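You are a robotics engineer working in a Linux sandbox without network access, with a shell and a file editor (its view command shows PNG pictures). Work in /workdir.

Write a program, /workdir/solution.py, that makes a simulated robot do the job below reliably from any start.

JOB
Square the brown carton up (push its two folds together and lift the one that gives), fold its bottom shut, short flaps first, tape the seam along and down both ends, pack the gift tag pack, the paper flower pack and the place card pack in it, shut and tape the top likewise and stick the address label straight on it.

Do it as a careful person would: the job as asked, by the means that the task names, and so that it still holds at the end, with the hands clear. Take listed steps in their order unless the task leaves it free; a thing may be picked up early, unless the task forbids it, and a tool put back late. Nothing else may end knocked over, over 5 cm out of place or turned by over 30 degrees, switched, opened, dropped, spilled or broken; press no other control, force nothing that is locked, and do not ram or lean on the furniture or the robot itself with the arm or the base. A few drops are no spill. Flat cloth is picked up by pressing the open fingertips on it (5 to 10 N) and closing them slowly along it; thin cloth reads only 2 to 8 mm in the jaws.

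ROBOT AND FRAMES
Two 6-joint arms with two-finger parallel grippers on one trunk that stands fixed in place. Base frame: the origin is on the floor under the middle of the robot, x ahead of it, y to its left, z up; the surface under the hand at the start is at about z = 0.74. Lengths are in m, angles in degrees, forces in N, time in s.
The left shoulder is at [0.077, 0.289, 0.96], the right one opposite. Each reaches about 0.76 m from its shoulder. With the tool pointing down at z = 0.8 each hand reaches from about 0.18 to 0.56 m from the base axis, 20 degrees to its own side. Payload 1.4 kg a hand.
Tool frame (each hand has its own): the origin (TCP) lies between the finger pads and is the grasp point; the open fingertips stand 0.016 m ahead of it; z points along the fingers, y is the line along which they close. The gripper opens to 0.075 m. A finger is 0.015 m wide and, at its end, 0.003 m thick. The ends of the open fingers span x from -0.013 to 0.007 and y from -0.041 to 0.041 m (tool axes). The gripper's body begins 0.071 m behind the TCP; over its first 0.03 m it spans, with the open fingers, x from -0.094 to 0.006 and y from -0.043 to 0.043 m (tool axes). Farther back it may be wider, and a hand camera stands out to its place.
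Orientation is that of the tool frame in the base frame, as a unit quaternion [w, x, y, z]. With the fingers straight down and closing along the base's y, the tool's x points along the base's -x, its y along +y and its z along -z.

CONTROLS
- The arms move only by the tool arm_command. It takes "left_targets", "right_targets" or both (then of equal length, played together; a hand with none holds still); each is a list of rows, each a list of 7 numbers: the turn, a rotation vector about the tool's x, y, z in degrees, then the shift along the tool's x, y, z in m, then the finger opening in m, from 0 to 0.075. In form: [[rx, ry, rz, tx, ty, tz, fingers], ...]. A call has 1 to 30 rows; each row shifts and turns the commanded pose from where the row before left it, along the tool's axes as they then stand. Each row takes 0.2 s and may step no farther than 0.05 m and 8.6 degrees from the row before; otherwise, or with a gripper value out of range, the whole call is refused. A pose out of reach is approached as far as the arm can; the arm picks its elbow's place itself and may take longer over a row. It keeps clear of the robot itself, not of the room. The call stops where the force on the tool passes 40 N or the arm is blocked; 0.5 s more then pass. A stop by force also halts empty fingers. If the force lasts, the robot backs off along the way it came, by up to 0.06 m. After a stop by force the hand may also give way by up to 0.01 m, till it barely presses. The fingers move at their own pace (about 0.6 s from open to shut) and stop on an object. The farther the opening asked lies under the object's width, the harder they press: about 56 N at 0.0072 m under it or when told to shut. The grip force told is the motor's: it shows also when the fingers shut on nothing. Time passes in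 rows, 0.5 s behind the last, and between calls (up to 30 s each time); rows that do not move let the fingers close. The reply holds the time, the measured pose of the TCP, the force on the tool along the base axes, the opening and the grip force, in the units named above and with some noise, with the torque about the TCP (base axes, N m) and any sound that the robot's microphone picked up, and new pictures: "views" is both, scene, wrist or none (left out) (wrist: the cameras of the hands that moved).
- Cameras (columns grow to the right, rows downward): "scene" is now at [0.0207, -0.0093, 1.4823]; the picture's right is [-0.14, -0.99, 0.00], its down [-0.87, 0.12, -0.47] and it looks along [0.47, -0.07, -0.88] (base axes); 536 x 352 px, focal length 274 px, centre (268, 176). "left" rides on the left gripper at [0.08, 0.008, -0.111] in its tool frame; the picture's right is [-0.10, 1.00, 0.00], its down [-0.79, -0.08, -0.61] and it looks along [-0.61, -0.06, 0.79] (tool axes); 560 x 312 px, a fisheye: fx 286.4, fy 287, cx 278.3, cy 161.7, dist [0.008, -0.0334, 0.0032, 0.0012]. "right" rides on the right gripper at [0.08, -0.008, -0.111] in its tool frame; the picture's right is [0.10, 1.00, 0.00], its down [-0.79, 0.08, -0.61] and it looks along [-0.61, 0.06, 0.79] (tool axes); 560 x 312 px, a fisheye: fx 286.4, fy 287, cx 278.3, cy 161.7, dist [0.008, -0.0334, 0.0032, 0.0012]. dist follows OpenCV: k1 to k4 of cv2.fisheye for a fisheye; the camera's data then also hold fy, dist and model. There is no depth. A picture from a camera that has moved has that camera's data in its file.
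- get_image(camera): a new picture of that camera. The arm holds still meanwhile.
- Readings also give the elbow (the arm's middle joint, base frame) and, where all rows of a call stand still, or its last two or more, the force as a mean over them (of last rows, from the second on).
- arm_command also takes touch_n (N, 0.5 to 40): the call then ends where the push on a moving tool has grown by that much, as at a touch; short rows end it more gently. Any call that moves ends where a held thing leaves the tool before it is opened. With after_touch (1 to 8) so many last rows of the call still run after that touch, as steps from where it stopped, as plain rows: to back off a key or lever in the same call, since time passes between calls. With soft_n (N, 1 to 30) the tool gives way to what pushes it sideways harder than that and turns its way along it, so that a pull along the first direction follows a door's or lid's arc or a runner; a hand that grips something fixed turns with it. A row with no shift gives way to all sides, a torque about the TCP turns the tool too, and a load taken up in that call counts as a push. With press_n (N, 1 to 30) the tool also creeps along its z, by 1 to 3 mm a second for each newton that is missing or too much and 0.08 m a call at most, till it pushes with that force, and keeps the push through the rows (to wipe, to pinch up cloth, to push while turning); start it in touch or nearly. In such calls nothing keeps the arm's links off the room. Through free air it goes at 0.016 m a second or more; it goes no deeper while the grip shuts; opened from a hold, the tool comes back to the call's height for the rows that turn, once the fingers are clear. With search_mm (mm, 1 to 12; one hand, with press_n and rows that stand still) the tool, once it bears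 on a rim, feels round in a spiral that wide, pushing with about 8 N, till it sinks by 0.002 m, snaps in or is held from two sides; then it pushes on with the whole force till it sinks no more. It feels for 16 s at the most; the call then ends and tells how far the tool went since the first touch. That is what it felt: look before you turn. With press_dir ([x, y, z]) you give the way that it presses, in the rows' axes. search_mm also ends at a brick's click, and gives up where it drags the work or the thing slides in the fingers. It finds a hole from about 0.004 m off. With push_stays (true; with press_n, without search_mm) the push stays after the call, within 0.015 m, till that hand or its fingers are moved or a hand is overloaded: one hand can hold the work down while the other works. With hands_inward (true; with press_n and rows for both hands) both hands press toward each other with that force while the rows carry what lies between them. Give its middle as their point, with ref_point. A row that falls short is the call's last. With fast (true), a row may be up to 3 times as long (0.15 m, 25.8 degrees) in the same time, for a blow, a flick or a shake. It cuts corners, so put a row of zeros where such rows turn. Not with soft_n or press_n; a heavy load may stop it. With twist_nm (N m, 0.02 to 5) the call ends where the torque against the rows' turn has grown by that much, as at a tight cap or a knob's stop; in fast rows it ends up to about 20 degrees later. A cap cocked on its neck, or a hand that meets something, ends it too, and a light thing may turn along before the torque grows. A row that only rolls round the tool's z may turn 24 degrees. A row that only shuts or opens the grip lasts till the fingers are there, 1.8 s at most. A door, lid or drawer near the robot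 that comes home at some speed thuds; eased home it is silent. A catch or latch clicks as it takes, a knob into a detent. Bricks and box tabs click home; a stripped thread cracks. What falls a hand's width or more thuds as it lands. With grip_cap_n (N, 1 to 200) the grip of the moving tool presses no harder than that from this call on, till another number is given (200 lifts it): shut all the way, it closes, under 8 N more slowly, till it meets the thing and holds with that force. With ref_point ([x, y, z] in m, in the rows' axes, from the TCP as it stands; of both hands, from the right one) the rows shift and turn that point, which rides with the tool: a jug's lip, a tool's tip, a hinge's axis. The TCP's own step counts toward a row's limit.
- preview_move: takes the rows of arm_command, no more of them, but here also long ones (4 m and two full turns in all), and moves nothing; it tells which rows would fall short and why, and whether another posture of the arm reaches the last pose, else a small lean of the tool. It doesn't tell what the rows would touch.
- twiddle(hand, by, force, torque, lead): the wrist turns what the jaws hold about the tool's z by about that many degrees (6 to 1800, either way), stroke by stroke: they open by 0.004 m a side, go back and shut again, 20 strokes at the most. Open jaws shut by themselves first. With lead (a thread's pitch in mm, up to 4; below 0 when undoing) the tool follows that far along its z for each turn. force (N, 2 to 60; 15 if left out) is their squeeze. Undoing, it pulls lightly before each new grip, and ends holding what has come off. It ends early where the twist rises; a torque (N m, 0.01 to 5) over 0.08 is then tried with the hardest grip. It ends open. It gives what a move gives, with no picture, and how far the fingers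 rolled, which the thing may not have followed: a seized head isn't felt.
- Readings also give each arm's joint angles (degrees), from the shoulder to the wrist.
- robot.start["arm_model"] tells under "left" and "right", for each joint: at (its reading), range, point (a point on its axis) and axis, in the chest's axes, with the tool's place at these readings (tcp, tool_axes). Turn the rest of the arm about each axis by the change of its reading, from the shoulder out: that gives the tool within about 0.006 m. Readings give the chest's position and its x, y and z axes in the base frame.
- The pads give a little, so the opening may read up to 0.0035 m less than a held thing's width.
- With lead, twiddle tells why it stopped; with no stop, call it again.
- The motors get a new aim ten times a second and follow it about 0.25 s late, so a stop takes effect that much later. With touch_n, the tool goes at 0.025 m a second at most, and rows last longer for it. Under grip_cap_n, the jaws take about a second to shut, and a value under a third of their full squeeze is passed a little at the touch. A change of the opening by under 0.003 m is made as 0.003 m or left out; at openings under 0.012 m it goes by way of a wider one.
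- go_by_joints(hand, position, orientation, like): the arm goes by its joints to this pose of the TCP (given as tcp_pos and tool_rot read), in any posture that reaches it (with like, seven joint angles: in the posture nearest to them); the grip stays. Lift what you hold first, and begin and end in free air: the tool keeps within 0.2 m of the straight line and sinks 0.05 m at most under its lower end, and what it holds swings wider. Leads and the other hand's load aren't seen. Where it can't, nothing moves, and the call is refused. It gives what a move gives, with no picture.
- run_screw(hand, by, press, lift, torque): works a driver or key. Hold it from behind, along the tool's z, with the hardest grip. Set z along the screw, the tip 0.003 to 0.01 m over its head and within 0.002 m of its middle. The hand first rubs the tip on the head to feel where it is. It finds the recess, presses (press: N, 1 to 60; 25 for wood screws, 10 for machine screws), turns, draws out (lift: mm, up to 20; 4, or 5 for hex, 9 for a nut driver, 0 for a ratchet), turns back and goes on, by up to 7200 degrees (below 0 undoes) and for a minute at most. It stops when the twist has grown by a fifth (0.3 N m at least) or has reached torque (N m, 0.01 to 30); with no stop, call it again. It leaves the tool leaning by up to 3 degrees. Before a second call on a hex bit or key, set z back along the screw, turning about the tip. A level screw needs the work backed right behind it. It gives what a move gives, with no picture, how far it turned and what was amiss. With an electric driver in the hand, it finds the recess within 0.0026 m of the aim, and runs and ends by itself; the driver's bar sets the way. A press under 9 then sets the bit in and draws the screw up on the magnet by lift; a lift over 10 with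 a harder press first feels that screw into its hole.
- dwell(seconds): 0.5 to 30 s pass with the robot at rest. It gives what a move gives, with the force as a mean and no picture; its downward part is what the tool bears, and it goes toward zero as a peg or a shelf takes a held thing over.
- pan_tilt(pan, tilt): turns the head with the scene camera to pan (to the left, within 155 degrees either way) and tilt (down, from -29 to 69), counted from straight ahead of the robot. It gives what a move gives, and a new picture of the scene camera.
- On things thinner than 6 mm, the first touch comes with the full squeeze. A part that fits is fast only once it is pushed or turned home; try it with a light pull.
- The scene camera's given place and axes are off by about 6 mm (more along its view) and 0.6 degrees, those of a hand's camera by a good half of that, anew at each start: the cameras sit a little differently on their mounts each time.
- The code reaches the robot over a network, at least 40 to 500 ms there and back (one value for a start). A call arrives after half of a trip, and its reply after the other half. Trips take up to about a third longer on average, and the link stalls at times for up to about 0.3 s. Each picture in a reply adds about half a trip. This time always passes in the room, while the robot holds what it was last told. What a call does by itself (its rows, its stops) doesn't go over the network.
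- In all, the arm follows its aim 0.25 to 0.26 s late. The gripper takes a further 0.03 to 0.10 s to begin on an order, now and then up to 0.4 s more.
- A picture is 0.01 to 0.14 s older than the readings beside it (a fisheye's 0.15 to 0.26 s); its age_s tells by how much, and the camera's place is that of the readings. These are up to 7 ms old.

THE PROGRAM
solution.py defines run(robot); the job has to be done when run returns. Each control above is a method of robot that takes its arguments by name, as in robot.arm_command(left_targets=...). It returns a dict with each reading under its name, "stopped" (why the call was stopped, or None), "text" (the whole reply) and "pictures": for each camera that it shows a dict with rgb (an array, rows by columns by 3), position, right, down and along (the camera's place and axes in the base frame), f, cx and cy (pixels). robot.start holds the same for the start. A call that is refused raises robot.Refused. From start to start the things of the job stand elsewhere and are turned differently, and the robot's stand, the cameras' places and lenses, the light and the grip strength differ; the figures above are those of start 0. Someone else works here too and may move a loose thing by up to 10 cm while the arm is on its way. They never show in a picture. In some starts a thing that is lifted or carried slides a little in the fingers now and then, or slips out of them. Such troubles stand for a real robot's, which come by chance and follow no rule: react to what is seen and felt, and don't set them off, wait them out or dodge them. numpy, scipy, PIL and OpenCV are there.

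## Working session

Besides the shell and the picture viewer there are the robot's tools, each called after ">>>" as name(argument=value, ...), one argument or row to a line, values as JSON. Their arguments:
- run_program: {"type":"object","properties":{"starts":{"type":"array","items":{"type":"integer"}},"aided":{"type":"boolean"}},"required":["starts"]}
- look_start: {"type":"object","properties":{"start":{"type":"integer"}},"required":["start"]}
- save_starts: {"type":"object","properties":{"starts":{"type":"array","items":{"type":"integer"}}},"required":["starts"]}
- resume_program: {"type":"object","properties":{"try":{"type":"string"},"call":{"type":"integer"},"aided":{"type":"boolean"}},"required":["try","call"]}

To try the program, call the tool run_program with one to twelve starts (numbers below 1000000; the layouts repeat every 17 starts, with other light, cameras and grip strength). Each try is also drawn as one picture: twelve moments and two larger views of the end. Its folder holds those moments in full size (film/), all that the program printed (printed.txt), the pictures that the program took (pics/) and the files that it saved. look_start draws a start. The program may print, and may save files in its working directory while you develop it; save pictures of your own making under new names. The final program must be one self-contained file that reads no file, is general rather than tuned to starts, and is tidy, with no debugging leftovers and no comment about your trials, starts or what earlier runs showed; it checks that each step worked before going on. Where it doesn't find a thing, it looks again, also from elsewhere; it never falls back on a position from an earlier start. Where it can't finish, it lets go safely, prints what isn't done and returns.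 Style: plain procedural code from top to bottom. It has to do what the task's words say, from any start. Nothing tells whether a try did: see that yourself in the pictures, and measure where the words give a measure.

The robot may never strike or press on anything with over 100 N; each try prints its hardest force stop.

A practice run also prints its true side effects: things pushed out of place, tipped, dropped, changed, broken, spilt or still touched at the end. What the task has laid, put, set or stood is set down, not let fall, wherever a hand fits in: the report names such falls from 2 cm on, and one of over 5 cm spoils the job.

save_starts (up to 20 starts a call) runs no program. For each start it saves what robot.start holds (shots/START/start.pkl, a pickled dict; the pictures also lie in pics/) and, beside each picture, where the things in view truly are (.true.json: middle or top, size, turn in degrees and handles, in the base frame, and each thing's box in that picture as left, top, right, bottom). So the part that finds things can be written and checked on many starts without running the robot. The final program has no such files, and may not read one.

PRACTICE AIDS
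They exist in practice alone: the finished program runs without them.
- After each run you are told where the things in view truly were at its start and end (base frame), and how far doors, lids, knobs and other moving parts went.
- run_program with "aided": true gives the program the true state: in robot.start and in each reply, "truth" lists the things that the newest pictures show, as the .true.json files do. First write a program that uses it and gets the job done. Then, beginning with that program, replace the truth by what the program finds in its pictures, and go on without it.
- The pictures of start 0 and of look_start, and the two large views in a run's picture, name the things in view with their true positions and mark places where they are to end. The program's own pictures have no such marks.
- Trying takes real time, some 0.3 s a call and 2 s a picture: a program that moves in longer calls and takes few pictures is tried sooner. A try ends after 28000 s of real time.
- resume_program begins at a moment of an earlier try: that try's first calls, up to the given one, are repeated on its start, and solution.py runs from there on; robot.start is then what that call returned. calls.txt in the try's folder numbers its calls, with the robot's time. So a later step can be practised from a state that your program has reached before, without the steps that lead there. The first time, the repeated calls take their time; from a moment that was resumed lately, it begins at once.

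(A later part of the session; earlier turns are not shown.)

```bash
cd /workdir; cat src/a_arm.py src/b_plan.py src/c_move.py
```

```text
"""Squares a carton up, tapes its bottom, packs it, tapes its top and labels it."""
import math

import cv2
import numpy as np
from scipy.optimize import least_squares
from scipy.spatial.transform import Rotation

X, Y, Z = np.eye(3)
NOTHING = np.zeros(3)
HANDS = ('left', 'right')
SIDE = {'left': 1.0, 'right': -1.0}
OTHER = {'left': 'right', 'right': 'left'}
TABLE = 0.74

S = {}      # the robot, its last reply, what it was last told and what is known of its errors
WHERE = {}  # name: a thing's x, y and turn, as last seen
ROOM = {}   # name: the boxes (middle, axes, half sizes) that stand for a thing when moves are planned


class Trouble(Exception):
    """A step did not work."""


# ---------------------------------------------------------------- geometry

def vec(*v):
    return np.array(v, float)


def unit(v):
    return np.asarray(v, float) / np.linalg.norm(v)


def turn(v):
    """The matrix of a rotation vector in degrees."""
    return Rotation.from_rotvec(np.radians(v)).as_matrix()


def rot(axis, deg):
    return turn(np.multiply.outer(deg, axis))


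def rotvec(R):
    return np.degrees(Rotation.from_matrix(R).as_rotvec())


def frame(z, x):
    z = unit(z)
    x = unit(x - z * (x @ z))
    return np.column_stack([x, np.cross(z, x), z])


def sin(deg):
    return math.sin(math.radians(deg))


def cos(deg):
    return math.cos(math.radians(deg))


def wrap(deg, period=360):
    return (deg + period / 2) % period - period / 2


def flat(p, z=0.0):
    return vec(p[0], p[1], z)


def block(middle, size, axes=np.eye(3)):
    """The corners of a box as a prism: those of its base, then those of its top."""
    return middle + (np.array([(x, y, z) for z in (-1, 1) for x, y in ((-1, -1), (1, -1), (1, 1), (-1, 1))]) * size / 2) @ axes.T


def disc(middle, radius, height):
    return middle + np.array([(radius * cos(a), radius * sin(a), z) for z in (-height / 2, height / 2) for a in range(0, 360, 20)])


DOWN = frame(-Z, -X)


# ---------------------------------------------------------------- the arms

JOINT_LOW = vec(-140, -80, 22, -86, 6, -116)
JOINT_HIGH = vec(165, 110, 172, 85, 174, 116)
JOINT_STIFFNESS = vec(320, 350, 280, 12, 12, 12)
WRIST = vec(0.044, 0, 0.1665)
TIP = vec(0, 0, 0.016)
AS_READ = np.zeros(11)


def arm_root(h, errors):
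    """An arm's errors are those of its six joints (degrees), and its root's shift (mm) and tilt (degrees)."""
    errors = S['errors'][h] if errors is None else errors
    return errors[:6], vec(0.06, 0.3 * SIDE[h], 0.96) + errors[6:9] / 1000, turn(vec(*errors[9:], 0))


def links(h, q, errors=None):
    """Origin and axes of the upper arm, the forearm, the wrist and the tool, for one set of joint angles or many."""
    zeros, root, tilt = arm_root(h, errors)
    s, q = SIDE[h], (q + zeros).T
    swing = tilt @ rot(Z, -s * q[0])
    shoulder = root + swing @ vec(0.02, 0, 0)
    upper = swing @ rot(Y, q[1])
    elbow = shoulder + upper @ vec(0, 0, 0.264)
    fore = upper @ rot(Y, q[2])
    bent = fore @ rot(Y, q[3])
    wrist = elbow + fore @ vec(-0.06, 0, 0.245) + bent @ vec(0, 0, 0.074)
    R = bent @ rot(X, -s * (q[4] - 90)) @ rot(Z, -s * q[5])
    return (shoulder, upper), (elbow, fore), (wrist, bent), (wrist + R @ WRIST, R)


def fk(h, q, errors=None):
    return links(h, q, errors)[3]


def ik(h, p, R, errors=None):
    zeros, root, tilt = arm_root(h, errors)
    s, w, R = SIDE[h], (p - R @ WRIST - root) @ tilt, tilt.T @ R
    swing = math.atan2(w[1], w[0])
    c, n = math.cos(swing), math.sin(swing)
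    x, _, z = R.T @ np.array([[c, -n, 0], [n, c, 0], [0, 0, 1]])
    pitch = (math.atan2(z[0], z[2]) + 1) % (2 * math.pi) - 1
    side = math.asin(max(-1, min(1, -z[1])))
    cp, sp, cs, ss = math.cos(pitch), math.sin(pitch), math.cos(side), math.sin(side)
    roll = math.atan2(x @ (sp * ss, cs, cp * ss), x @ (cp, 0, -sp))
    u, v = math.hypot(w[0], w[1]) - 0.02 - 0.074 * sp, w[2] - 0.074 * cp
    a, b, d = 0.264, math.hypot(0.245, 0.06), math.hypot(u, v)
    bend = math.acos(max(-1, min(1, (d * d - a * a - b * b) / (2 * a * b))))
    q2 = math.atan2(u, v) - math.atan2(b * math.sin(bend), a + b * math.cos(bend))
    q3 = bend + math.atan2(0.06, 0.245) - max(0.0, d - a - b) * 10
    return np.degrees([-s * swing, q2, q3, pitch - q2 - q3, math.pi / 2 - s * side, -s * roll]) - zeros


def leeway(q):
    """By how many degrees the joints stay inside their ranges."""
    return min((q - JOINT_LOW).min(), (JOINT_HIGH - q).min())


def joint_torques(h, q, loads):
    """What the joints must give for the hand to exert these forces at these points."""
    (shoulder, upper), (elbow, fore), (wrist, bent), (_, R) = links(h, q)
    s, across = SIDE[h], upper[:, 1]
    axes = np.array([-s * Z, across, across, across, -s * bent[:, 0], -s * R[:, 2]])
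    points = np.array([vec(0.06, 0.3 * s, 0), shoulder, elbow, wrist - 0.074 * bent[:, 2], wrist, wrist])
    return sum(((axes * np.cross(at - points, f)).sum(1) for f, at in loads), np.zeros(6))


# ---------------------------------------------------------------- keeping clear

ARM_BALLS = (np.array([(0, 0, z, 0.045) for z in np.linspace(0, 0.264, 6)]),
             np.array([(-0.06, 0, z, 0.036) for z in np.linspace(0, 0.245, 7)] + [(-0.02, 0, 0, 0.072), (-0.06, 0, 0.245, 0.048)]),
             np.array([(-0.04, 0, 0, 0.035), (-0.085, 0, 0, 0.035)]))
FINGER_BALLS = np.array([(-0.001, 0.002, 0.01, 0.007), (-0.008, 0.004, -0.005, 0.012), (-0.014, 0.005, -0.025, 0.018),
                         (-0.012, 0.008, -0.05, 0.018), (-0.045, 0.008, -0.045, 0.018), (-0.08, 0.008, -0.06, 0.016)])
HAND_BALLS = np.array([(x, y, -0.081, 0.019) for x in (-0.08, -0.045, -0.01) for y in (-0.028, 0, 0.028)]
                      + [(-0.045, 0, z, 0.03) for z in (-0.115, -0.14, -0.17)]
                      + [(0.03, 0, -0.122, 0.008), (0.055, 0, -0.122, 0.008), (0.088, 0, -0.121, 0.027)])
ROBOT_PLATE = (vec(-0.1, 0, 0.85), np.eye(3), vec(0.25, 0.41, 0.05))
ROBOT_MAST = (vec(-0.05, 0, 1.2), np.eye(3), vec(0.08, 0.08, 0.35))


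def balls(h, q, opening=None, load=True):
    """Middles and radii of the balls that stand for an arm and what it holds; the upper arm's come first."""
    finger = FINGER_BALLS + (0, (S['grip'][h] if opening is None else opening) / 2, 0, 0)
    groups = ARM_BALLS + (np.vstack([HAND_BALLS, finger, finger * (1, -1, 1, 1), S['load'][h][:None if load else 0]]),)
    middles = [o[..., None, :] + g[:, :3] @ np.swapaxes(A, -1, -2) for (o, A), g in zip(links(h, q), groups)]
    return np.concatenate(middles, -2), np.concatenate([g[:, 3] for g in groups])


def outside(points, box):
    middle, axes, half = box
    e = np.abs((points - middle) @ axes) - half
    return np.linalg.norm(np.maximum(e, 0), axis=-1) + np.minimum(e.max(-1), 0)


def room_gap(h, q, opening=None, but=()):
    """How far the arm stays from itself, the table and all things but those named."""
    middles, radii = balls(h, q, opening)
    own = np.linalg.norm(middles[..., 17:, None, :] - middles[..., None, :4, :], axis=-1).min(-1) - radii[17:] - 0.05
    middles, radii = middles[..., 3:, :], radii[3:]
    d = middles[..., 2] - TABLE
    for box in [b for name in ROOM if name not in but for b in ROOM[name]] + [ROBOT_PLATE, ROBOT_MAST]:
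        d = np.minimum(d, outside(middles, box))
    return np.minimum((d - radii).min(-1), own.min(-1))


def arm_gap(q):
    """How far the two arms stay from each other."""
    (a, ra), (b, rb) = (balls(h, q[h]) for h in HANDS)
    a, b = a[..., 6:, None, :], b[..., None, 6:, :]
    return (np.linalg.norm(a - b, axis=-1) - ra[6:, None] - rb[6:]).min((-1, -2))


def joint_rows(h, way):
    """Joint angles along a way, as far apart as one row may go."""
    p, R = fk(h, way)
    steps = np.maximum(np.linalg.norm(np.diff(p, axis=0), axis=1) / 0.046,
                       np.linalg.norm(rotvec(np.swapaxes(R[:-1], 1, 2) @ R[1:]), axis=1) / 7.9)
    along = np.concatenate([[0], np.cumsum(steps + 1e-9)])
    at = np.linspace(0, along[-1], math.ceil(along[-1]) + 1)
    return np.column_stack([np.interp(at, along, joint) for joint in way.T])


def lack(gaps, wanted):
    """By how much each point of a way lacks the wanted room; near its ends it needs no more than there."""
    grown = np.linspace(0, 0.2, gaps.shape[-1])
    return np.maximum(0, np.minimum(wanted, np.minimum(gaps[..., :1] + grown, gaps[..., -1:] + grown[::-1])) - gaps)


def free_way(h, q0, q1, other=None, but=()):
    """A short way between two sets of joint angles that keeps clear of the room and of the other arm, or None."""
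    t = np.linspace(0, 1, 28)
    waves = np.sin(np.outer(t, (1, 2, 3)) * math.pi)

    def judge(bends):
        ways = q0 + np.outer(t, q1 - q0) + waves @ bends
        ways = np.clip(ways, np.minimum(JOINT_LOW, np.minimum(q0, q1)), np.maximum(JOINT_HIGH, np.maximum(q0, q1)))
        every = ways.reshape(-1, 6)
        short = lack(room_gap(h, every, but=but).reshape(len(ways), -1), 0.035)
        if other is not None:
            short = np.maximum(short, lack(arm_gap({h: every, OTHER[h]: other}).reshape(len(ways), -1), 0.05))
        length = np.linalg.norm(np.diff(ways, axis=1) * (1.5, 1.5, 1.2, 1, 1, 0.8), axis=2).sum(1)
        cost = length + 1500 * short.sum(1) + 6000 * short.max(1)
        rank = np.argsort(cost)
        return cost[rank[0]], short[rank[0]].max(), ways[rank[0]], bends[rank[:8]]
    best = judge(np.zeros((1, 3, 6)))
    rng = np.random.default_rng(0)
    for width in (1.0, 1.5, 2.2):
        if best[1] > 0.012:
            middle, spread = np.zeros((3, 6)), np.outer((1, 0.5, 0.3), (12, 14, 18, 18, 14, 14)) * width
            for _ in range(9):
                found = judge(middle + spread * rng.normal(size=(50, 3, 6)))
                middle, spread = found[3].mean(0), 0.45 * spread + 0.55 * found[3].std(0)
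                best = min(best, found, key=lambda f: f[0])
    return joint_rows(h, best[2]) if best[1] <= 0.024 else None


# ---------------------------------------------------------------- moving

def call(control, **arguments):
    S['reply'] = {**S['reply'], **getattr(S['robot'], control)(**arguments)}
    return S['reply']


def joints(h, reply=None):
    reply = reply or S['reply']
    w, x, y, z = reply[h + '_tool_rot']
    return ik(h, vec(*reply[h + '_tcp_pos']), Rotation.from_quat([x, y, z, w]).as_matrix(), AS_READ)


def pose(h):
    """Where the tool is."""
    return fk(h, joints(h))


def gap(h):
    return S['reply'][h + '_finger_gap']


def heard(reply):
    return [w.strip() for line in reply['text'].split('\n') if line.startswith('heard:') for w in line[6:].split(',')]


def play(ways, grips=None, hold=0, **options):
    """Sends joint angles as rows, the same number for each hand."""
    rows = {}
    for h, way in ways.items():
        S['grip'][h] = (grips or {}).get(h, S['grip'][h])
        p, R = fk(h, np.vstack([S['told'][h], way, *[way[-1:]] * hold]), AS_READ)
        back = np.swapaxes(R[:-1], 1, 2)
        rows[h] = np.column_stack([rotvec(back @ R[1:]), np.einsum('nij,nj->ni', back, np.diff(p, axis=0)),
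                                   np.full(len(back), S['grip'][h])])
    count = len(rows[h])
    for first in range(0, count, 30):
        reply = call('arm_command', **{h + '_targets': rows[h][first:first + 30].tolist() for h in ways}, **options)
        S['sounds'] += heard(reply)
        if reply['stopped'] or 'out of reach' in reply['text']:
            for h in ways:
                S['told'][h] = joints(h)
                S['aim'][h] = (*pose(h), [])
            raise Trouble(reply['stopped'] or 'a move is out of reach')
    for h, way in ways.items():
        S['told'][h] = way[-1]


def within_reach(h, p, R, pivot, low=JOINT_LOW, high=JOINT_HIGH):
    """Joint angles inside their ranges for a pose; where need be, the tool leans about the pivot."""
    def wrong(q):
        P, Q = fk(h, q)
        return np.r_[(P + Q @ pivot - p - R @ pivot) * 3000, rotvec(R.T @ Q)]
    q = ik(h, p, R)
    if np.all((low <= q) & (q <= high)):
        return q
    return least_squares(wrong, np.clip(q, low + 0.1, high - 0.1), bounds=(low, high), xtol=1e-5, ftol=1e-5).x


def order_for(h, p, R, loads):
    """The joint angles to ask for, so that the tool stands at p and R and exerts the loads (force, point in its own axes)."""
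    def bend(q):
        P, Q = fk(h, q)
        return np.degrees(joint_torques(h, q, [(f, P + Q @ at) for f, at in loads]) / JOINT_STIFFNESS)
    first = bend(np.clip(ik(h, p, R), JOINT_LOW, JOINT_HIGH))
    q = within_reach(h, p, R, loads[0][1] if loads else NOTHING, JOINT_LOW - np.minimum(first, 0), JOINT_HIGH - np.maximum(first, 0))
    return np.clip(q + bend(q), JOINT_LOW - 1, JOINT_HIGH + 1)


def tip(p, R, force=NOTHING):
    """The goal that has the fingertips at p, pushing with that force."""
    return p - R @ TIP, R, [(force, TIP)]


def go(step=0.03, grip=None, hold=0, **ways):
    """Moves the hands in straight lines through their lists of (p, R, loads)."""
    orders = {h: [] for h in ways}
    for k in range(max(len(way) for way in ways.values())):
        ends = {h: (S['aim'][h], way[min(k, len(way) - 1)]) for h, way in ways.items()}
        count = max(1, math.ceil(max(np.linalg.norm(b[0] - a[0]) for a, b in ends.values()) / step - 1e-6))
        while True:
            part = {}
            for h, (a, b) in ends.items():
                v = rotvec(a[1].T @ b[1])
                part[h] = [order_for(h, a[0] + (b[0] - a[0]) * t, a[1] @ turn(v * t),
                                     [(f * (1 - t), at) for f, at in a[2]] + [(f * t, at) for f, at in b[2]])
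                           for t in np.arange(1, count + 1) / count]
            poses = [fk(h, [(orders[h] or [S['told'][h]])[-1]] + part[h]) for h in ways]
            worst = max(max(np.linalg.norm(np.diff(p, axis=0), axis=1).max() / 0.048,
                            np.linalg.norm(rotvec(np.swapaxes(R[:-1], 1, 2) @ R[1:]), axis=1).max() / min(8.3, 420 * step)) for p, R in poses)
            if worst <= 1:
                break
            if count > 80:
                raise Trouble('a move is out of reach')
            count = max(count + 1, math.ceil(count * worst))
        for h in ways:
            orders[h] += part[h]
            S['aim'][h] = ends[h][1]
    play({h: np.array(orders[h]) for h in ways}, None if grip is None else dict.fromkeys(ways, grip), hold)


def fingers(h, opening, hold=2):
    play({h: S['told'][h][None]}, {h: opening}, hold)


def travel(grip=None, but=(), **goals):
    """Takes the hands through free air to their (p, R, loads), together where they can."""
    now, end = dict(S['told']), {h: order_for(h, *goal) for h, goal in goals.items()}
    plans = []
    if len(goals) == 2:
        ways = {h: free_way(h, now[h], end[h], but=but) for h in HANDS}
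        if all(way is not None for way in ways.values()):
            count = max(len(way) for way in ways.values())
            ways = {h: way[np.minimum(np.arange(count), len(way) - 1)] for h, way in ways.items()}
            if lack(arm_gap(ways), 0.05).max() < 0.012:
                plans = [ways]
    for order in (list(goals), list(goals)[::-1]):
        if not plans:
            stands = dict(now)
            for h in order:
                plans.append({h: free_way(h, now[h], end[h], stands[OTHER[h]], but)})
                stands[h] = end[h]
            if any(way is None for ways in plans for way in ways.values()):
                plans = []
    if not plans:
        raise Trouble('no free way for the hand')
    for ways in plans:
        play({h: way[1:] for h, way in ways.items()}, None if grip is None else dict.fromkeys(ways, grip))
        S['aim'].update({h: goals[h] for h in ways})


def both(goal, stages, **options):
    """Moves both hands through the goals that goal(h, *stage) gives."""
    go(**{h: [goal(h, *stage) for stage in stages] for h in HANDS}, **options)


def fingertips(h):
    p, R = pose(h)
    return p + R @ TIP


def begin(robot):
    S.update(robot=robot, reply=robot.start, sounds=[], errors=dict.fromkeys(HANDS, AS_READ), load={h: np.zeros((0, 4)) for h in HANDS})
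    S.update(colours={}, mount={camera: np.zeros(6) for camera in ('scene',) + HANDS})
    S['told'] = {h: joints(h) for h in HANDS}
    S['aim'] = {h: (*pose(h), []) for h in HANDS}
    S['grip'] = {h: min(gap(h), 0.075) for h in HANDS}
```

```bash
cd /workdir; cat src/d_see.py src/e_things.py
```

```text
# ---------------------------------------------------------------- seeing

def project(pic, points):
    """The pixels of points of the base frame."""
    c = (points - pic['at']) @ pic['axes']
    if pic.get('model') != 'fisheye':
        return (pic['cx'], pic['cy']) + pic['f'] * c[..., :2] / np.maximum(c[..., 2:], 1e-3)
    r = np.linalg.norm(c[..., :2], axis=-1, keepdims=True) + 1e-12
    angle = np.minimum(np.arctan2(r, c[..., 2:]), 1.45)
    bent = angle * np.polyval([*pic['dist'][::-1], 1], angle ** 2)
    return (pic['cx'], pic['cy']) + (pic['f'], pic['fy']) * c[..., :2] * bent / r


def rays(pic, pixels):
    """The directions in the base frame that these pixels look in."""
    c = (np.asarray(pixels, float) - (pic['cx'], pic['cy'])) / (pic['f'], pic.get('fy', pic['f']))
    if pic.get('model') == 'fisheye':
        angle = r = np.linalg.norm(c, axis=-1, keepdims=True) + 1e-12
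        for _ in range(8):
            angle = r / np.polyval([*pic['dist'][::-1], 1], np.minimum(angle, 1.45) ** 2)
        c = c / r * np.tan(np.minimum(angle, 1.45))
    return np.concatenate([c, np.ones_like(c[..., :1])], -1) @ pic['axes'].T


def on_plane(pic, pixels, z):
    d = rays(pic, pixels)
    return pic['at'] + d * (z - pic['at'][2]) / np.minimum(d[..., 2:], -1e-3)


def sample(image, pixels):
    """The image at these pixels; 0 outside it."""
    pixels = np.asarray(pixels, np.float32)
    grid = pixels.reshape(-1, pixels.shape[-2], 2)
    return cv2.remap(image, grid, None, cv2.INTER_LINEAR, borderMode=cv2.BORDER_CONSTANT).reshape(pixels.shape[:-1] + image.shape[2:])


def camera_pose(pic, errors, mount):
    """Where a camera truly is, given the errors of its arm and of its mount (degrees, mm)."""
    at, axes = vec(*pic['position']), frame(pic['along'], vec(*pic['right']))
    at, axes = at + axes @ mount[3:] / 1000, axes @ turn(mount[:3])
    if pic['camera'] in HANDS:
        h = pic['camera']
        (p0, R0), (p1, R1) = fk(h, pic['joints'][h], AS_READ), fk(h, pic['joints'][h], errors[h])
        at, axes = p1 + R1 @ R0.T @ (at - p0), R1 @ R0.T @ axes
    return {'at': at, 'axes': axes}


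def hand_parts(h, q, opening):
    p, R = fk(h, q)
    finger = np.vstack([block(vec(-0.0445, 0.015, -0.071), vec(0.101, 0.03, 0))[:4], block(vec(-0.0015, 0.0015, 0.016), vec(0.015, 0.003, 0))[:4]])
    finger += Y * opening / 2
    return [(None, p + c @ R.T) for c in (finger, finger * (1, -1, 1), block(vec(-0.045, 0, -0.075), vec(0.1, 0.1, 0.02)))]


def card_colour(pic, colours):
    """How a camera shows the flat carton; before that is found, how it shows the warmest part of the table's middle."""
    known = 'flat carton' in WHERE
    middle, half = (flat(WHERE['flat carton']), 0.07) if known else (vec(0.42, -0.2, 0), 0.2)
    pixels = project(pic, middle + np.stack(np.meshgrid(*[np.linspace(-half, half, 30)] * 2, [TABLE]), -1).reshape(-1, 3))
    seen = sample(colours, pixels)[sample(pic['free'], pixels) > 0.99]
    if len(seen) < 20:
        raise Trouble('a camera does not show the carton')
    return np.median(seen[seen[:, 0] >= np.percentile(seen[:, 0], 20 if known else 70)], 0)


def develop(camera, reply):
    """A reply's picture with its camera's true pose, its colours as against the carton's, and where the robot hides the room."""
    pic = dict(reply['pictures'][camera], camera=camera, joints={h: joints(h, reply) for h in HANDS}, maps={})
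    pic.update(camera_pose(pic, S['errors'], S['mount'][camera]))
    r, g, b = np.moveaxis(np.log(pic['rgb'].astype(np.float32) + 8), -1, 0)
    colours = np.dstack([r - b, g - (r + b) / 2 - 0.13 * (r - b), (r + g + b) / 3])
    if camera in HANDS:
        hidden = paint(pic, hand_parts(camera, pic['joints'][camera], reply[camera + '_finger_gap']))
    else:
        hidden = paint(pic, [(None, block(vec(0.1, 0, 0.89), vec(0.1, 0.82, 0.02)))])
    hidden = cv2.dilate(hidden, np.ones((9, 9)))
    for h in set(HANDS) - {camera}:
        middles, radii = balls(h, pic['joints'][h], load=False)
        depths = (middles - pic['at']) @ pic['axes'][:, 2]
        for pixel, radius, depth in zip(project(pic, middles), radii, depths):
            if depth > 0.06 and np.abs(pixel - (pic['cx'], pic['cy'])).max() < 330:
                cv2.circle(hidden, pixel.astype(int).tolist(), int(pic['f'] * radius / depth), 1, -1)
    pic['free'] = (hidden == 0).astype(np.float32)
    if camera not in S['colours']:
        S['colours'][camera] = card_colour(pic, colours)
    pic['warm'], pic['green'], pic['light'] = np.moveaxis(colours - S['colours'][camera], -1, 0)
    return pic


def look(camera):
    return develop(camera, call('get_image', camera=camera))


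def colour_map(pic, colour):
    """Per pixel: 1 where it has that colour, -1 where it has not, 0 where that cannot be told."""
    if colour not in pic['maps']:
        warm, green, light = pic['warm'], pic['green'], pic['light']
        tests = {'brown': lambda: [(warm + 0.13) / 0.11, (green + 0.1) / 0.04],
                 'pink': lambda: [(-green - 0.065) / 0.04, (warm + 0.56) / 0.08],
                 'green': lambda: [(green - 0.05) / 0.025, (warm + 0.8) / 0.1, (-0.05 - warm) / 0.1, (246.0 - pic['rgb'][..., 0]) / 5],
                 'blue': lambda: [(-1.26 * warm - 2 * green - 0.86) / 0.12, (warm + 1.4) / 0.1],
                 'navy': lambda: [(-warm - 0.85) / 0.2],
                 'orange': lambda: [(warm - 0.2) / 0.2],
                 'black': lambda: [(-light - 0.2) / 0.2, (-warm - 0.36) / 0.08],
                 'white': lambda: [(light + 0.05) / 0.3, (-warm - 0.39) / 0.08]}[colour]()
        known = pic['free'] if colour in ('black', 'white') else pic['free'] * np.clip((light + 1.8) / 0.4, 0, 1)
        if colour in ('pink', 'green'):
            known = known * (pic['rgb'][..., 1] < 250)
        pic['maps'][colour] = (np.clip(np.min(tests, 0), -1, 1) * known).astype(np.float32)
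    return pic['maps'][colour]


def rim_edges(pic, corners):
    """Those edges of a prism that form its outline in a picture, as pairs of corner numbers."""
    n = len(corners) // 2
    i, j = np.arange(n), (np.arange(n) + 1) % n
    a, b, c = np.array([np.r_[i, 0, n], np.r_[j, 1, n + 1], np.r_[i + n, 2, n + 2]])
    normals = np.cross(corners[b] - corners[a], corners[c] - corners[a])
    faces = ((pic['at'] - corners[a]) * normals).sum(1) * ((corners[a] - corners.mean(0)) * normals).sum(1) > 0
    edges = np.column_stack([np.r_[i, i + n, j], np.r_[j, j + n, j + n]])
    return edges[np.r_[faces[:n] != faces[n], faces[:n] != faces[n + 1], faces[:n] != faces[j]]]


def paint(pic, parts):
    """An image that holds, for each pixel, the number of the last of the parts (colour, corners) to cover it, from 1 on."""
    image = np.zeros(pic['rgb'].shape[:2], np.uint8)
    t = np.linspace(0, 1, 5)[:, None, None]
    for number, (_, corners) in enumerate(parts, 1):
        ends = corners[rim_edges(pic, corners)]
        pixels = np.clip(project(pic, ends[:, 0] * t + ends[:, 1] * (1 - t)).reshape(-1, 2), -2000, 2000)
        if len(pixels):
            cv2.fillConvexPoly(image, cv2.convexHull(np.round(pixels * 8).astype(np.int32)), number, shift=3)
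    return image


def outline(pic, parts, reach):
    """Points on the parts' outlines (as weights of their corners), the outward normals, and where the picture has the edge."""
    image = paint(pic, parts).astype(np.float32)
    corners = np.vstack([c for _, c in parts])
    kinds = np.array([None] + [colour for colour, _ in parts])
    offsets = np.arange(-reach - 3, reach + 4)
    found, first, count = [], 0, 0
    for colour, own in parts:
        for a, b in rim_edges(pic, own) + first if colour else ():
            n = min(40, int(np.linalg.norm(np.diff(project(pic, corners[[a, b]]), axis=0)) / 4))
            if n == 0:
                continue
            weights = np.zeros((n, len(corners)))
            weights[:, b] = (np.arange(n) + 0.5) / n
            weights[:, a] = 1 - weights[:, b]
            points = weights @ corners
            pixels = project(pic, points)
            along = project(pic, points + 0.01 * (corners[b] - corners[a])) - pixels
            normals = along[:, ::-1] * (1, -1) / (np.linalg.norm(along, axis=1, keepdims=True) + 1e-9)
            normals *= np.sign(((pixels - project(pic, points + 0.01 * (own.mean(0) - points))) * normals).sum(1))[:, None]
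            inner, outer = (kinds[np.round(sample(image, np.round(pixels + k * normals))).astype(int)] for k in (-1.0, 2.5))
            profile = sample(colour_map(pic, colour), pixels[:, None] + offsets[:, None] * normals[:, None])
            shown = (inner == colour) & (outer != colour) & (np.abs(profile[:, [reach, reach + 6]]).min(1) > 0.05)
            sums = np.cumsum(profile, 1)
            steps = (2 * sums[:, 3:-3] - sums[:, :-6] - sums[:, 6:]) / 3
            best = np.argmax(steps - 0.5 * (offsets[3:-3] / reach) ** 2, 1)
            rows = np.arange(n)
            window = profile[rows[:, None], best[:, None] + np.arange(1, 7)]
            high, low = window[:, :2].max(1), window[:, 4:].min(1)
            shift = offsets[best] + 0.5 + np.clip((window - low[:, None]) / np.maximum(high - low, 0.5)[:, None], 0, 1).sum(1)
            good = (inner == colour) & (outer != colour) & (steps[rows, best] > 1.1)
            count += (shown | good).sum()
            found.append((weights[good], normals[good], (pixels + shift[:, None] * normals)[good]))
        first += len(own)
    return [np.vstack(f) for f in zip(*found or [(np.zeros((0, len(corners))), np.zeros((0, 2)), np.zeros((0, 2)))])] + [count]


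def misses(pic, parts, edges):
    weights, normals, pixels = edges[:3]
    return ((project(pic, weights @ np.vstack([c for _, c in parts])) - pixels) * normals).sum(1)


def fit(pics, model, guess, spread, reaches=(12, 8, 5, 3, 3)):
    """Lays a model's outline on the pictures. Returns its numbers, the share of the outline that fits, and their uncertainty."""
    guess, spread = np.asarray(guess, float), np.asarray(spread, float)
    x = guess.copy()
    for reach in reaches:
        edges = [outline(pic, model(x), reach) for pic in pics]

        def residuals(numbers):
            parts = model(numbers)
            return np.concatenate([misses(pic, parts, e) for pic, e in zip(pics, edges)])
        r = residuals(x)
        J = np.column_stack([residuals(x + d) - r for d in np.diag(spread) * 0.01]) * 100
        step = np.zeros(len(x))
        for _ in range(6):
            w = 0.25 / (1 + ((r + J @ step) / (reach / 4)) ** 2) ** 2 / (reach / 3) ** 2
            H = J.T @ (J * w[:, None]) + np.eye(len(x))
            step = -np.linalg.solve(H, J.T @ (w * r) + (x - guess) / spread)
        x = x + step * spread
    share = (np.abs(r + J @ step) < 1.2).sum() / max(20, sum(e[3] for e in edges))
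    return x, share, np.sqrt(np.diag(np.linalg.inv(H))) * spread


def search(pic, model, guess, reach, turns):
    """Shifts and turns a model (x, y, turn, ...) to where a picture's colours match it best. Returns its numbers and the match, up to 1."""
    cell, best = 0.003, (guess, -1.0)
    corners = np.vstack([c for _, c in model(guess)])
    half = int(np.linalg.norm(corners[:, :2] - guess[:2], axis=1).max() / cell + np.ptp(corners[:, 2]) / cell) + 6
    n = int(reach / cell) + 1
    steps = np.arange(-half - n, half + n + 1) * cell
    pixels = project(pic, np.stack(np.meshgrid(guess[0] + steps, guess[1] + steps, corners[:, 2].mean(), indexing='ij'), -1)[:, :, 0])
    colours = {colour for colour, _ in model(guess)} - {None}
    maps = {colour: sample(colour_map(pic, colour), pixels) for colour in colours}
    for more in turns:
        numbers = np.r_[guess[:2], guess[2] + more, guess[3:]]
        parts = model(numbers)
        image = np.round(sample(paint(pic, parts), np.round(pixels[n:-n, n:-n]))).astype(int)
        kinds = np.array(['room'] + [colour for colour, _ in parts])[image]
        match = 0
        for colour in colours:
            inside = (kinds == colour).astype(np.float32)
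            ring = cv2.dilate(inside, np.ones((9, 9))) * (kinds == 'room')
            pattern = (inside / (inside.sum() + 1) - 0.5 * ring / (ring.sum() + 1)).astype(np.float32)
            whole, sure = (cv2.matchTemplate(m, pattern, cv2.TM_CCORR) for m in (maps[colour], np.maximum(maps[colour], 0)))
            match = match + np.minimum((whole + 0.5) / 2, 1.5 * sure) / len(colours)
        if match.max() > best[1]:
            numbers[:2] += (np.array(np.unravel_index(match.argmax(), match.shape)) - n) * cell
            best = (numbers, match.max())
    return best


# ---------------------------------------------------------------- the things

PACKS = {'gift tag pack': ('pink', vec(0.092, 0.056, 0.024)),
         'paper flower pack': ('green', vec(0.08, 0.056, 0.034)),
         'place card pack': ('blue', vec(0.096, 0.054, 0.03))}
GUN_HEIGHT = 0.769
SHAPES = {name: [(colour, block(Z * (TABLE + size[2] / 2), size)), (None, block(Z * (TABLE + size[2]), size * (0.84, 0.76, 0.01)))]
          for name, (colour, size) in PACKS.items()}
SHAPES['feeder'] = [('black', block(vec(0, 0, 0.777), vec(0.118, 0.12, 0.074))), ('white', block(vec(-0.033, 0, 0.815), vec(0.1, 0.064, 0.0005)))]
SHAPES['gun'] = [('navy', block(vec(-0.235, 0.033, GUN_HEIGHT), vec(0.12, 0.024, 0.032))),
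                 ('orange', disc(vec(-0.108, 0.0575, GUN_HEIGHT), 0.055, 0.05)),
                 (None, disc(vec(-0.108, 0.0575, GUN_HEIGHT + 0.025), 0.034, 0.002)), (None, disc(Z * GUN_HEIGHT, 0.0125, 0.05))]
SHAPES['flat carton'] = [('brown', block(vec(0, y, z), vec(*size), rot(X, slope))) for y, z, size, slope in (
    (0.075, 0.742, (0.243, 0.214, 0.003), 0), (0.075, 0.742, (0.091, 0.222, 0.004), 0), (0.11, 0.7475, (0.237, 0.146, 0.003), -2),
    (0.11, 0.7475, (0.091, 0.152, 0.004), -2), (-0.11, 0.7465, (0.237, 0.146, 0.003), 0), (-0.075, 0.7505, (0.243, 0.214, 0.003), 0),
    (-0.075, 0.7495, (0.091, 0.222, 0.006), 0))]
AWAY = {h: (vec(0.15, SIDE[h] * 0.54, 1.0), rot(Z, SIDE[h] * 70) @ DOWN, []) for h in HANDS}


def placed(parts, v):
    return [(colour, corners @ rot(Z, v[2]).T + flat(v)) for colour, corners in parts]


def model_of(name):
    return lambda v: placed(SHAPES[name], v)


def note(name, v, parts=None):
    """Keeps where a thing is, and the room that it takes."""
    WHERE[name] = np.array(v, float)
    W = rot(Z, v[2])
    ROOM[name] = [(flat(v) + W @ (c.min(0) + c.max(0)) / 2, W, np.ptp(c, axis=0) / 2) for _, c in parts or SHAPES[name]]


def locate(name, pics, guess, reach, turns):
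    """Finds a thing near a guess and notes it. Tells whether it was there."""
    model = model_of(name)
    v, match = search(pics[0], model, vec(*guess), reach, turns)
    if np.linalg.norm(v[:2] - guess[:2]) > 0.04:
        v, match = search(pics[0], model, v, 0.03, (-12, -6, 0, 6, 12))
    v, share, _ = fit(pics, model, v, (0.01, 0.01, 6), (5, 4, 3, 3))
    S['seen'] = (name, round(float(match), 2), round(share, 2))
    if match < 0.2 or share < 0.15:
        return False
    note(name, v)
    return True


def survey(pic):
    """Finds the things on the table. Returns the names of those that it misses."""
    for name, middle, most in (('flat carton', (0.42, -0.2), 90), ('gun', (0.55, -0.45), 180), ('feeder', (0.5, 0.05), 180),
                               *((name, (0.38, 0.05), 90) for name in PACKS)):
        locate(name, [pic], (*middle, 0), 0.35, np.arange(-most, most, 7.5 if name == 'flat carton' else 15))
    return [name for name in SHAPES if name not in WHERE]
```

```bash
cd /workdir; cat src/f_survey.py src/g_carton.py
```

```text
# ---------------------------------------------------------------- getting to know the room and the robot's errors

CAMERA = vec(0.08, 0, -0.111)


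def viewpoints(h, target, near, far, lean=55):
    """Sets of joint angles, clear of everything, from which the hand's camera has the target in view."""
    azimuth, tilt, distance, roll = np.random.default_rng(0).uniform((0, 0, near, 0), (360, lean, far, 360), (4000, 4)).T
    sights = rot(Z, azimuth) @ rot(Y, tilt) @ rot(Z, roll) @ DOWN
    tools = sights @ rot(Y, 22)
    q = [ik(h, p, R) for p, R in zip(target - sights[:, :, 2] * distance[:, None] - tools @ CAMERA, tools)]
    q = np.array([angles for angles in q if leeway(angles) > 6]).reshape(-1, 6)
    if len(q) == 0:
        return q
    return q[(room_gap(h, q) > 0.05) & (arm_gap({h: q, OTHER[h]: joints(OTHER[h])}) > 0.07)]


def carton_edges(pic):
    """Points on the flat carton's outline, in its own frame, with the normals and pixels of their edges in the picture."""
    def model(v):
        return placed([(colour, (c - Z * TABLE) @ turn(vec(*v[4:], 0)).T + Z * (TABLE + v[3])) for colour, c in SHAPES['flat carton']], v)
    v, _ = search(pic, model, np.r_[WHERE['flat carton'], 0, 0, 0], 0.07, (-12, -8, -4, 0, 4, 8, 12))
    v, share, _ = fit([pic], model, v, (0.01, 0.01, 3, 0.012, 3, 3), (12, 8, 5, 3, 3))
    weights, normals, pixels, _ = outline(pic, model(v), 3)
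    good = np.abs(misses(pic, model(v), (weights, normals, pixels))) < (1.5 if share > 0.35 else 0)
    return weights[good] @ np.vstack([c for _, c in SHAPES['flat carton']]), normals[good], pixels[good]


def solve_errors(pics):
    """The errors of the arms and of the cameras' mounts that make all pictures of the flat carton agree.

    Where the hands begin, their readings are taken to be right within a few millimetres."""
    edges = [carton_edges(pic) for pic in pics]
    first = {h: joints(h, S['robot'].start) for h in HANDS}
    usual = np.r_[[0, 0.8, 0, 0, 0, 0, 0, 0, 0, 0, -0.8] * 2, np.zeros(18), WHERE['flat carton']]
    spread = np.r_[[0.5, 0.6, 0.6, 2.5, 1.3, 3.5, 14, 7, 6, 0.35, 0.6] * 2, [0.25, 0.25, 0.15, 2.2, 2.2, 2.2] * 2,
                   0.45, 0.45, 0.2, 2.5, 2.5, 4, 0.03, 0.03, 3]

    def unpack(x):
        x = usual + x * spread
        return dict(zip(HANDS, x[:22].reshape(2, 11))), dict(zip(HANDS + ('scene',), x[22:40].reshape(3, 6))), x[40:]

    def residuals(x):
        errors, mount, v = unpack(x)
        return np.concatenate([(fk(h, first[h], errors[h])[0] - fk(h, first[h], AS_READ)[0]) / (0.0025, 0.0035, 0.003) for h in HANDS]
                              + [((project({**pic, **camera_pose(pic, errors, mount[pic['camera']])}, points @ rot(Z, v[2]).T + flat(v))
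                                   - pixels) * normals).sum(1) for pic, (points, normals, pixels) in zip(pics, edges)])
    x = np.zeros(len(spread))
    for scale in (30, 10, 3, 2, 2):
        r = residuals(x)
        J = np.column_stack([residuals(x + d) - r for d in np.eye(len(x)) * 0.01]) * 100
        w = np.r_[np.ones(6), 0.015 / (1 + (r[6:] / scale) ** 2)]
        x -= np.linalg.solve(J.T @ (J * w[:, None]) + np.eye(len(x)), J.T @ (w * r) + x)
    used = [pic['camera'] for pic, e in zip(pics, edges) if len(e[0]) > 40]
    S['seen'] = ('calibration', used.count('left'), used.count('right'), round(float(np.median(np.abs(r))), 2))
    if min(used.count(h) for h in HANDS) < 3 or 'scene' not in used or np.median(np.abs(r)) > 1.3:
        return False
    S['errors'], S['mount'], v = unpack(x)
    note('flat carton', v)
    return True


def varied(q, start, count):
    """Some of these postures, as unlike each other as can be, in an order that makes short ways."""
    weights, chosen, order = (1.5, 1.5, 1, 1, 1, 0.6), [q[0]], [start]
    while len(chosen) < min(count, len(q)):
        chosen.append(q[np.linalg.norm((q[:, None] - np.array(chosen)) * weights, axis=2).min(1).argmax()])
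    while chosen:
        order.append(chosen.pop(int(np.argmin([np.linalg.norm(order[-1] - angles) for angles in chosen]))))
    return order[1:]


def look_from(h, q):
    travel(grip=0.075, **{h: (*fk(h, q), [])})
    fingers(h, 0.075, hold=0)
    return look(h)


def survey_all():
    """Looks the table over, from several head poses if need be."""
    WHERE.clear()
    for pan, tilt in ((-15, 60), (5, 66), (-35, 56), (-15, 48)):
        reply = call('pan_tilt', pan=pan, tilt=tilt)
        if not S['colours'].pop('scene', np.zeros(0)).size:
            locate('flat carton', [develop('scene', reply)], (0.42, -0.2, 0), 0.35, np.arange(-90, 90, 7.5))
            S['colours'].pop('scene')
        missing = survey(develop('scene', reply))
        if not missing:
            break
    else:
        raise Trouble('not found: ' + ', '.join(missing))
    if pan != -15 or tilt != 60:
        call('pan_tilt', pan=-15, tilt=60)
    far, edge = max(0.58, WHERE['flat carton'][0] + 0.21), WHERE['feeder'][1] - 0.08
    ROOM['beyond'] = [(vec(far + 0.14, edge - 0.3, 0.835), rot(Y, 23), vec(0.09, 0.3, 0.19)),
                      (vec(WHERE['feeder'][0] + 0.35, 0.3, TABLE), np.eye(3), vec(0.2, 0.3, 0.09)),
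                      (vec(0.4, min(-0.77, WHERE['gun'][1] - 0.3) - 0.1, 1), np.eye(3), vec(1, 0.1, 1))]


def get_ready():
    """Finds the things, then learns from pictures of the flat carton how far the arms and cameras are off."""
    ROOM['beyond'] = [(vec(0.45, 0, TABLE), np.eye(3), vec(0.3, 0.7, 0.08)), (vec(0.4, -0.87, 1), np.eye(3), vec(1, 0.1, 1))]
    travel(**AWAY)
    for attempt in range(3):
        survey_all()
        before, pics = WHERE['flat carton'], []
        for h in HANDS:
            views = viewpoints(h, flat(before, TABLE), 0.3, 0.42)
            pics += [look_from(h, q) for q in varied(views, joints(h), 6 + 2 * attempt)]
            travel(**{h: AWAY[h]})
        pics.append(look('scene'))
        if locate('flat carton', pics[-1:], before, 0.12, (-8, 0, 8)) and np.all(np.abs(WHERE['flat carton'] - before) < (0.004, 0.004, 1.5)):
            if solve_errors(pics):
                survey(develop('scene', S['reply']))
                S['aim'] = {h: (*fk(h, S['told'][h]), []) for h in HANDS}
                return
    raise Trouble('the pictures of the carton do not agree')


def find_again(name):
    """Takes the hands out of the way and looks for a thing all over the table."""
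    travel(**AWAY)
    for pan, tilt in ((-15, 60), (-40, 56), (10, 64)):
        found = locate(name, [develop('scene', call('pan_tilt', pan=pan, tilt=tilt))], WHERE[name], 0.35, np.arange(-180, 180, 15))
        if found:
            break
    if pan != -15:
        call('pan_tilt', pan=-15, tilt=60)
    if not found:
        raise Trouble('the %s is not found' % name)


def reach_over(h, name, hover):
    """Brings a hand to the goal that hover() gives for a thing, and finds that with the hand's camera."""
    for _ in range(4):
        before = WHERE[name]
        travel(grip=0.075, **{h: hover()})
        fingers(h, 0.075, hold=0)
        if not locate(name, [look(h)], before, 0.11, (-24, -12, 0, 12, 24)):
            find_again(name)
        elif np.all(np.abs(WHERE[name] - before) < (0.025, 0.025, 20)):
            return
    raise Trouble('the %s is not where it was seen' % name)


# ---------------------------------------------------------------- the carton, once it is squared

LENGTH, WIDTH, HEIGHT, FLAP = 0.224, 0.154, 0.091, 0.076
STANCES = {'lying': (TABLE + 0.0785, rot(Y, -90)), 'on its flaps': (TABLE + 0.1215, np.eye(3)), 'upright': (TABLE + 0.0475, np.eye(3))}


def carton_parts(v):
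    """The numbers are x, y, turn and shear, then how far the upper and any lower flaps (far, near, left, right) lean inward."""
    height, axes = STANCES[S['stance']]
    across = rot(Z, v[3]) @ X
    parts = [block(NOTHING, vec(WIDTH + 0.003, LENGTH + 0.003, HEIGHT), np.column_stack([across, Y, Z]))]
    for k, angle in enumerate(v[4:]):
        up, short = (Z, -Z)[k // 4], k // 2 % 2
        hinge, along, size = ((across * WIDTH / 2, Y, LENGTH - 0.01), (Y * LENGTH / 2, across, WIDTH - 0.008))[short]
        hinge = hinge * (1, -1)[k % 2]
        way = up * cos(angle) - unit(hinge - along * (hinge @ along)) * sin(angle)
        parts.append(block(hinge + up * (HEIGHT / 2 - 0.003 * short) + way * FLAP / 2, vec(size, FLAP, 0.003),
                           np.column_stack([along, way, np.cross(along, way)])))
    return [('brown', corners @ axes.T + Z * height) for corners in parts]


def carton_model(v):
    return placed(carton_parts(v), v)


def note_carton(v):
    note('carton', v, carton_parts(v))


def note_flaps(first, *angles):
    v = WHERE['carton'].copy()
    v[4 + first:4 + first + len(angles)] = angles
    note_carton(v)


def carton():
    """The middle of the carton's rim, and its axes: y lies along the seam."""
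    v = WHERE['carton']
    return flat(v, STANCES[S['stance']][0] + HEIGHT / 2), rot(Z, v[2])


def lookout(h):
    """A pose from which the hand's camera sees the carton from the hand's own side."""
    target = flat(WHERE['carton'], STANCES[S['stance']][0] + 0.03)
    poses = []
    for azimuth, tilt, distance in ((60, 55, 0.34), (45, 58, 0.34), (75, 55, 0.34), (60, 45, 0.32), (35, 50, 0.32), (90, 50, 0.32)):
        sight = rot(Z, -SIDE[h] * azimuth) @ rot(Y, -tilt) @ DOWN
        R = sight @ rot(Y, 20)
        poses.append((target - sight[:, 2] * distance - R @ CAMERA, R, []))
    return max(poses, key=lambda goal: min(3, leeway(ik(h, *goal[:2])), room_gap(h, ik(h, *goal[:2]), 0.075) * 100))


def watch(flaps=3, turns=(-8, 0, 8)):
    """Looks at the carton with all three cameras and notes how it stands; flaps is how unsure their angles are."""
    for _ in range(3):
        travel(grip=0.075, **{h: lookout(h) for h in HANDS})
        pics = [look(camera) for camera in ('scene',) + HANDS]
        before = WHERE['carton']
        v, match = search(pics[0], carton_model, before, 0.13, turns)
        v, share, _ = fit(pics, carton_model, v, np.r_[0.01, 0.01, 5, 3, np.broadcast_to(flaps, len(v) - 4)], (12, 12, 8, 5, 3, 3))
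        S['seen'] = ('carton', round(float(match), 2), round(share, 2))
        if match > 0.25:
            note_carton(v)
            if share > 0.4 and np.linalg.norm(v[:2] - before[:2]) < 0.06:
                return
        turns = np.arange(-60, 61, 10)
    raise Trouble('the carton does not look as it should')


def has_moved(name, model):
    """Tells from a picture of the scene whether a thing has left its place, and notes the new one."""
    pic = look('scene')
    here = search(pic, model, WHERE[name], 0.003, (0,))[1]
    v, match = search(pic, model, WHERE[name], 0.13, (-20, -10, 0, 10, 20))
    S['seen'] = (name, round(float(here), 2), round(float(match), 2))
    if match < here + 0.04 or np.linalg.norm(v[:2] - WHERE[name][:2]) < 0.009:
        return False
    note(name, v, carton_parts(v) if name == 'carton' else None)
    return True


def approach(goal, *stage, grip=0.0, hands=HANDS):
    """Brings the hands to goal(h, *stage) beside the carton, and makes sure that it is still there."""
    for _ in range(3):
        travel(grip=grip, **{h: goal(h, *stage) for h in hands})
        if not has_moved('carton', carton_model):
            return
        watch()
    raise Trouble('the carton does not stay in its place')


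def working_spot():
    """Where the carton can be worked on and turned round without touching anything."""
    spots = np.array([(x, y, 0.76) for x in np.arange(0.41, 0.451, 0.01) for y in np.arange(-0.26, -0.165, 0.01)])
    room = np.min([outside(spots, box) for name in (*PACKS, 'feeder') for box in ROOM[name]], 0)
    usual = vec(0.43 + 0.15 * (WHERE['carton'][0] - 0.43), -0.17, 0.76)
    return flat(spots[np.argmax(3 * np.minimum(room, 0.155) - np.linalg.norm((spots - usual) * (2, 1, 1), axis=1))])
```

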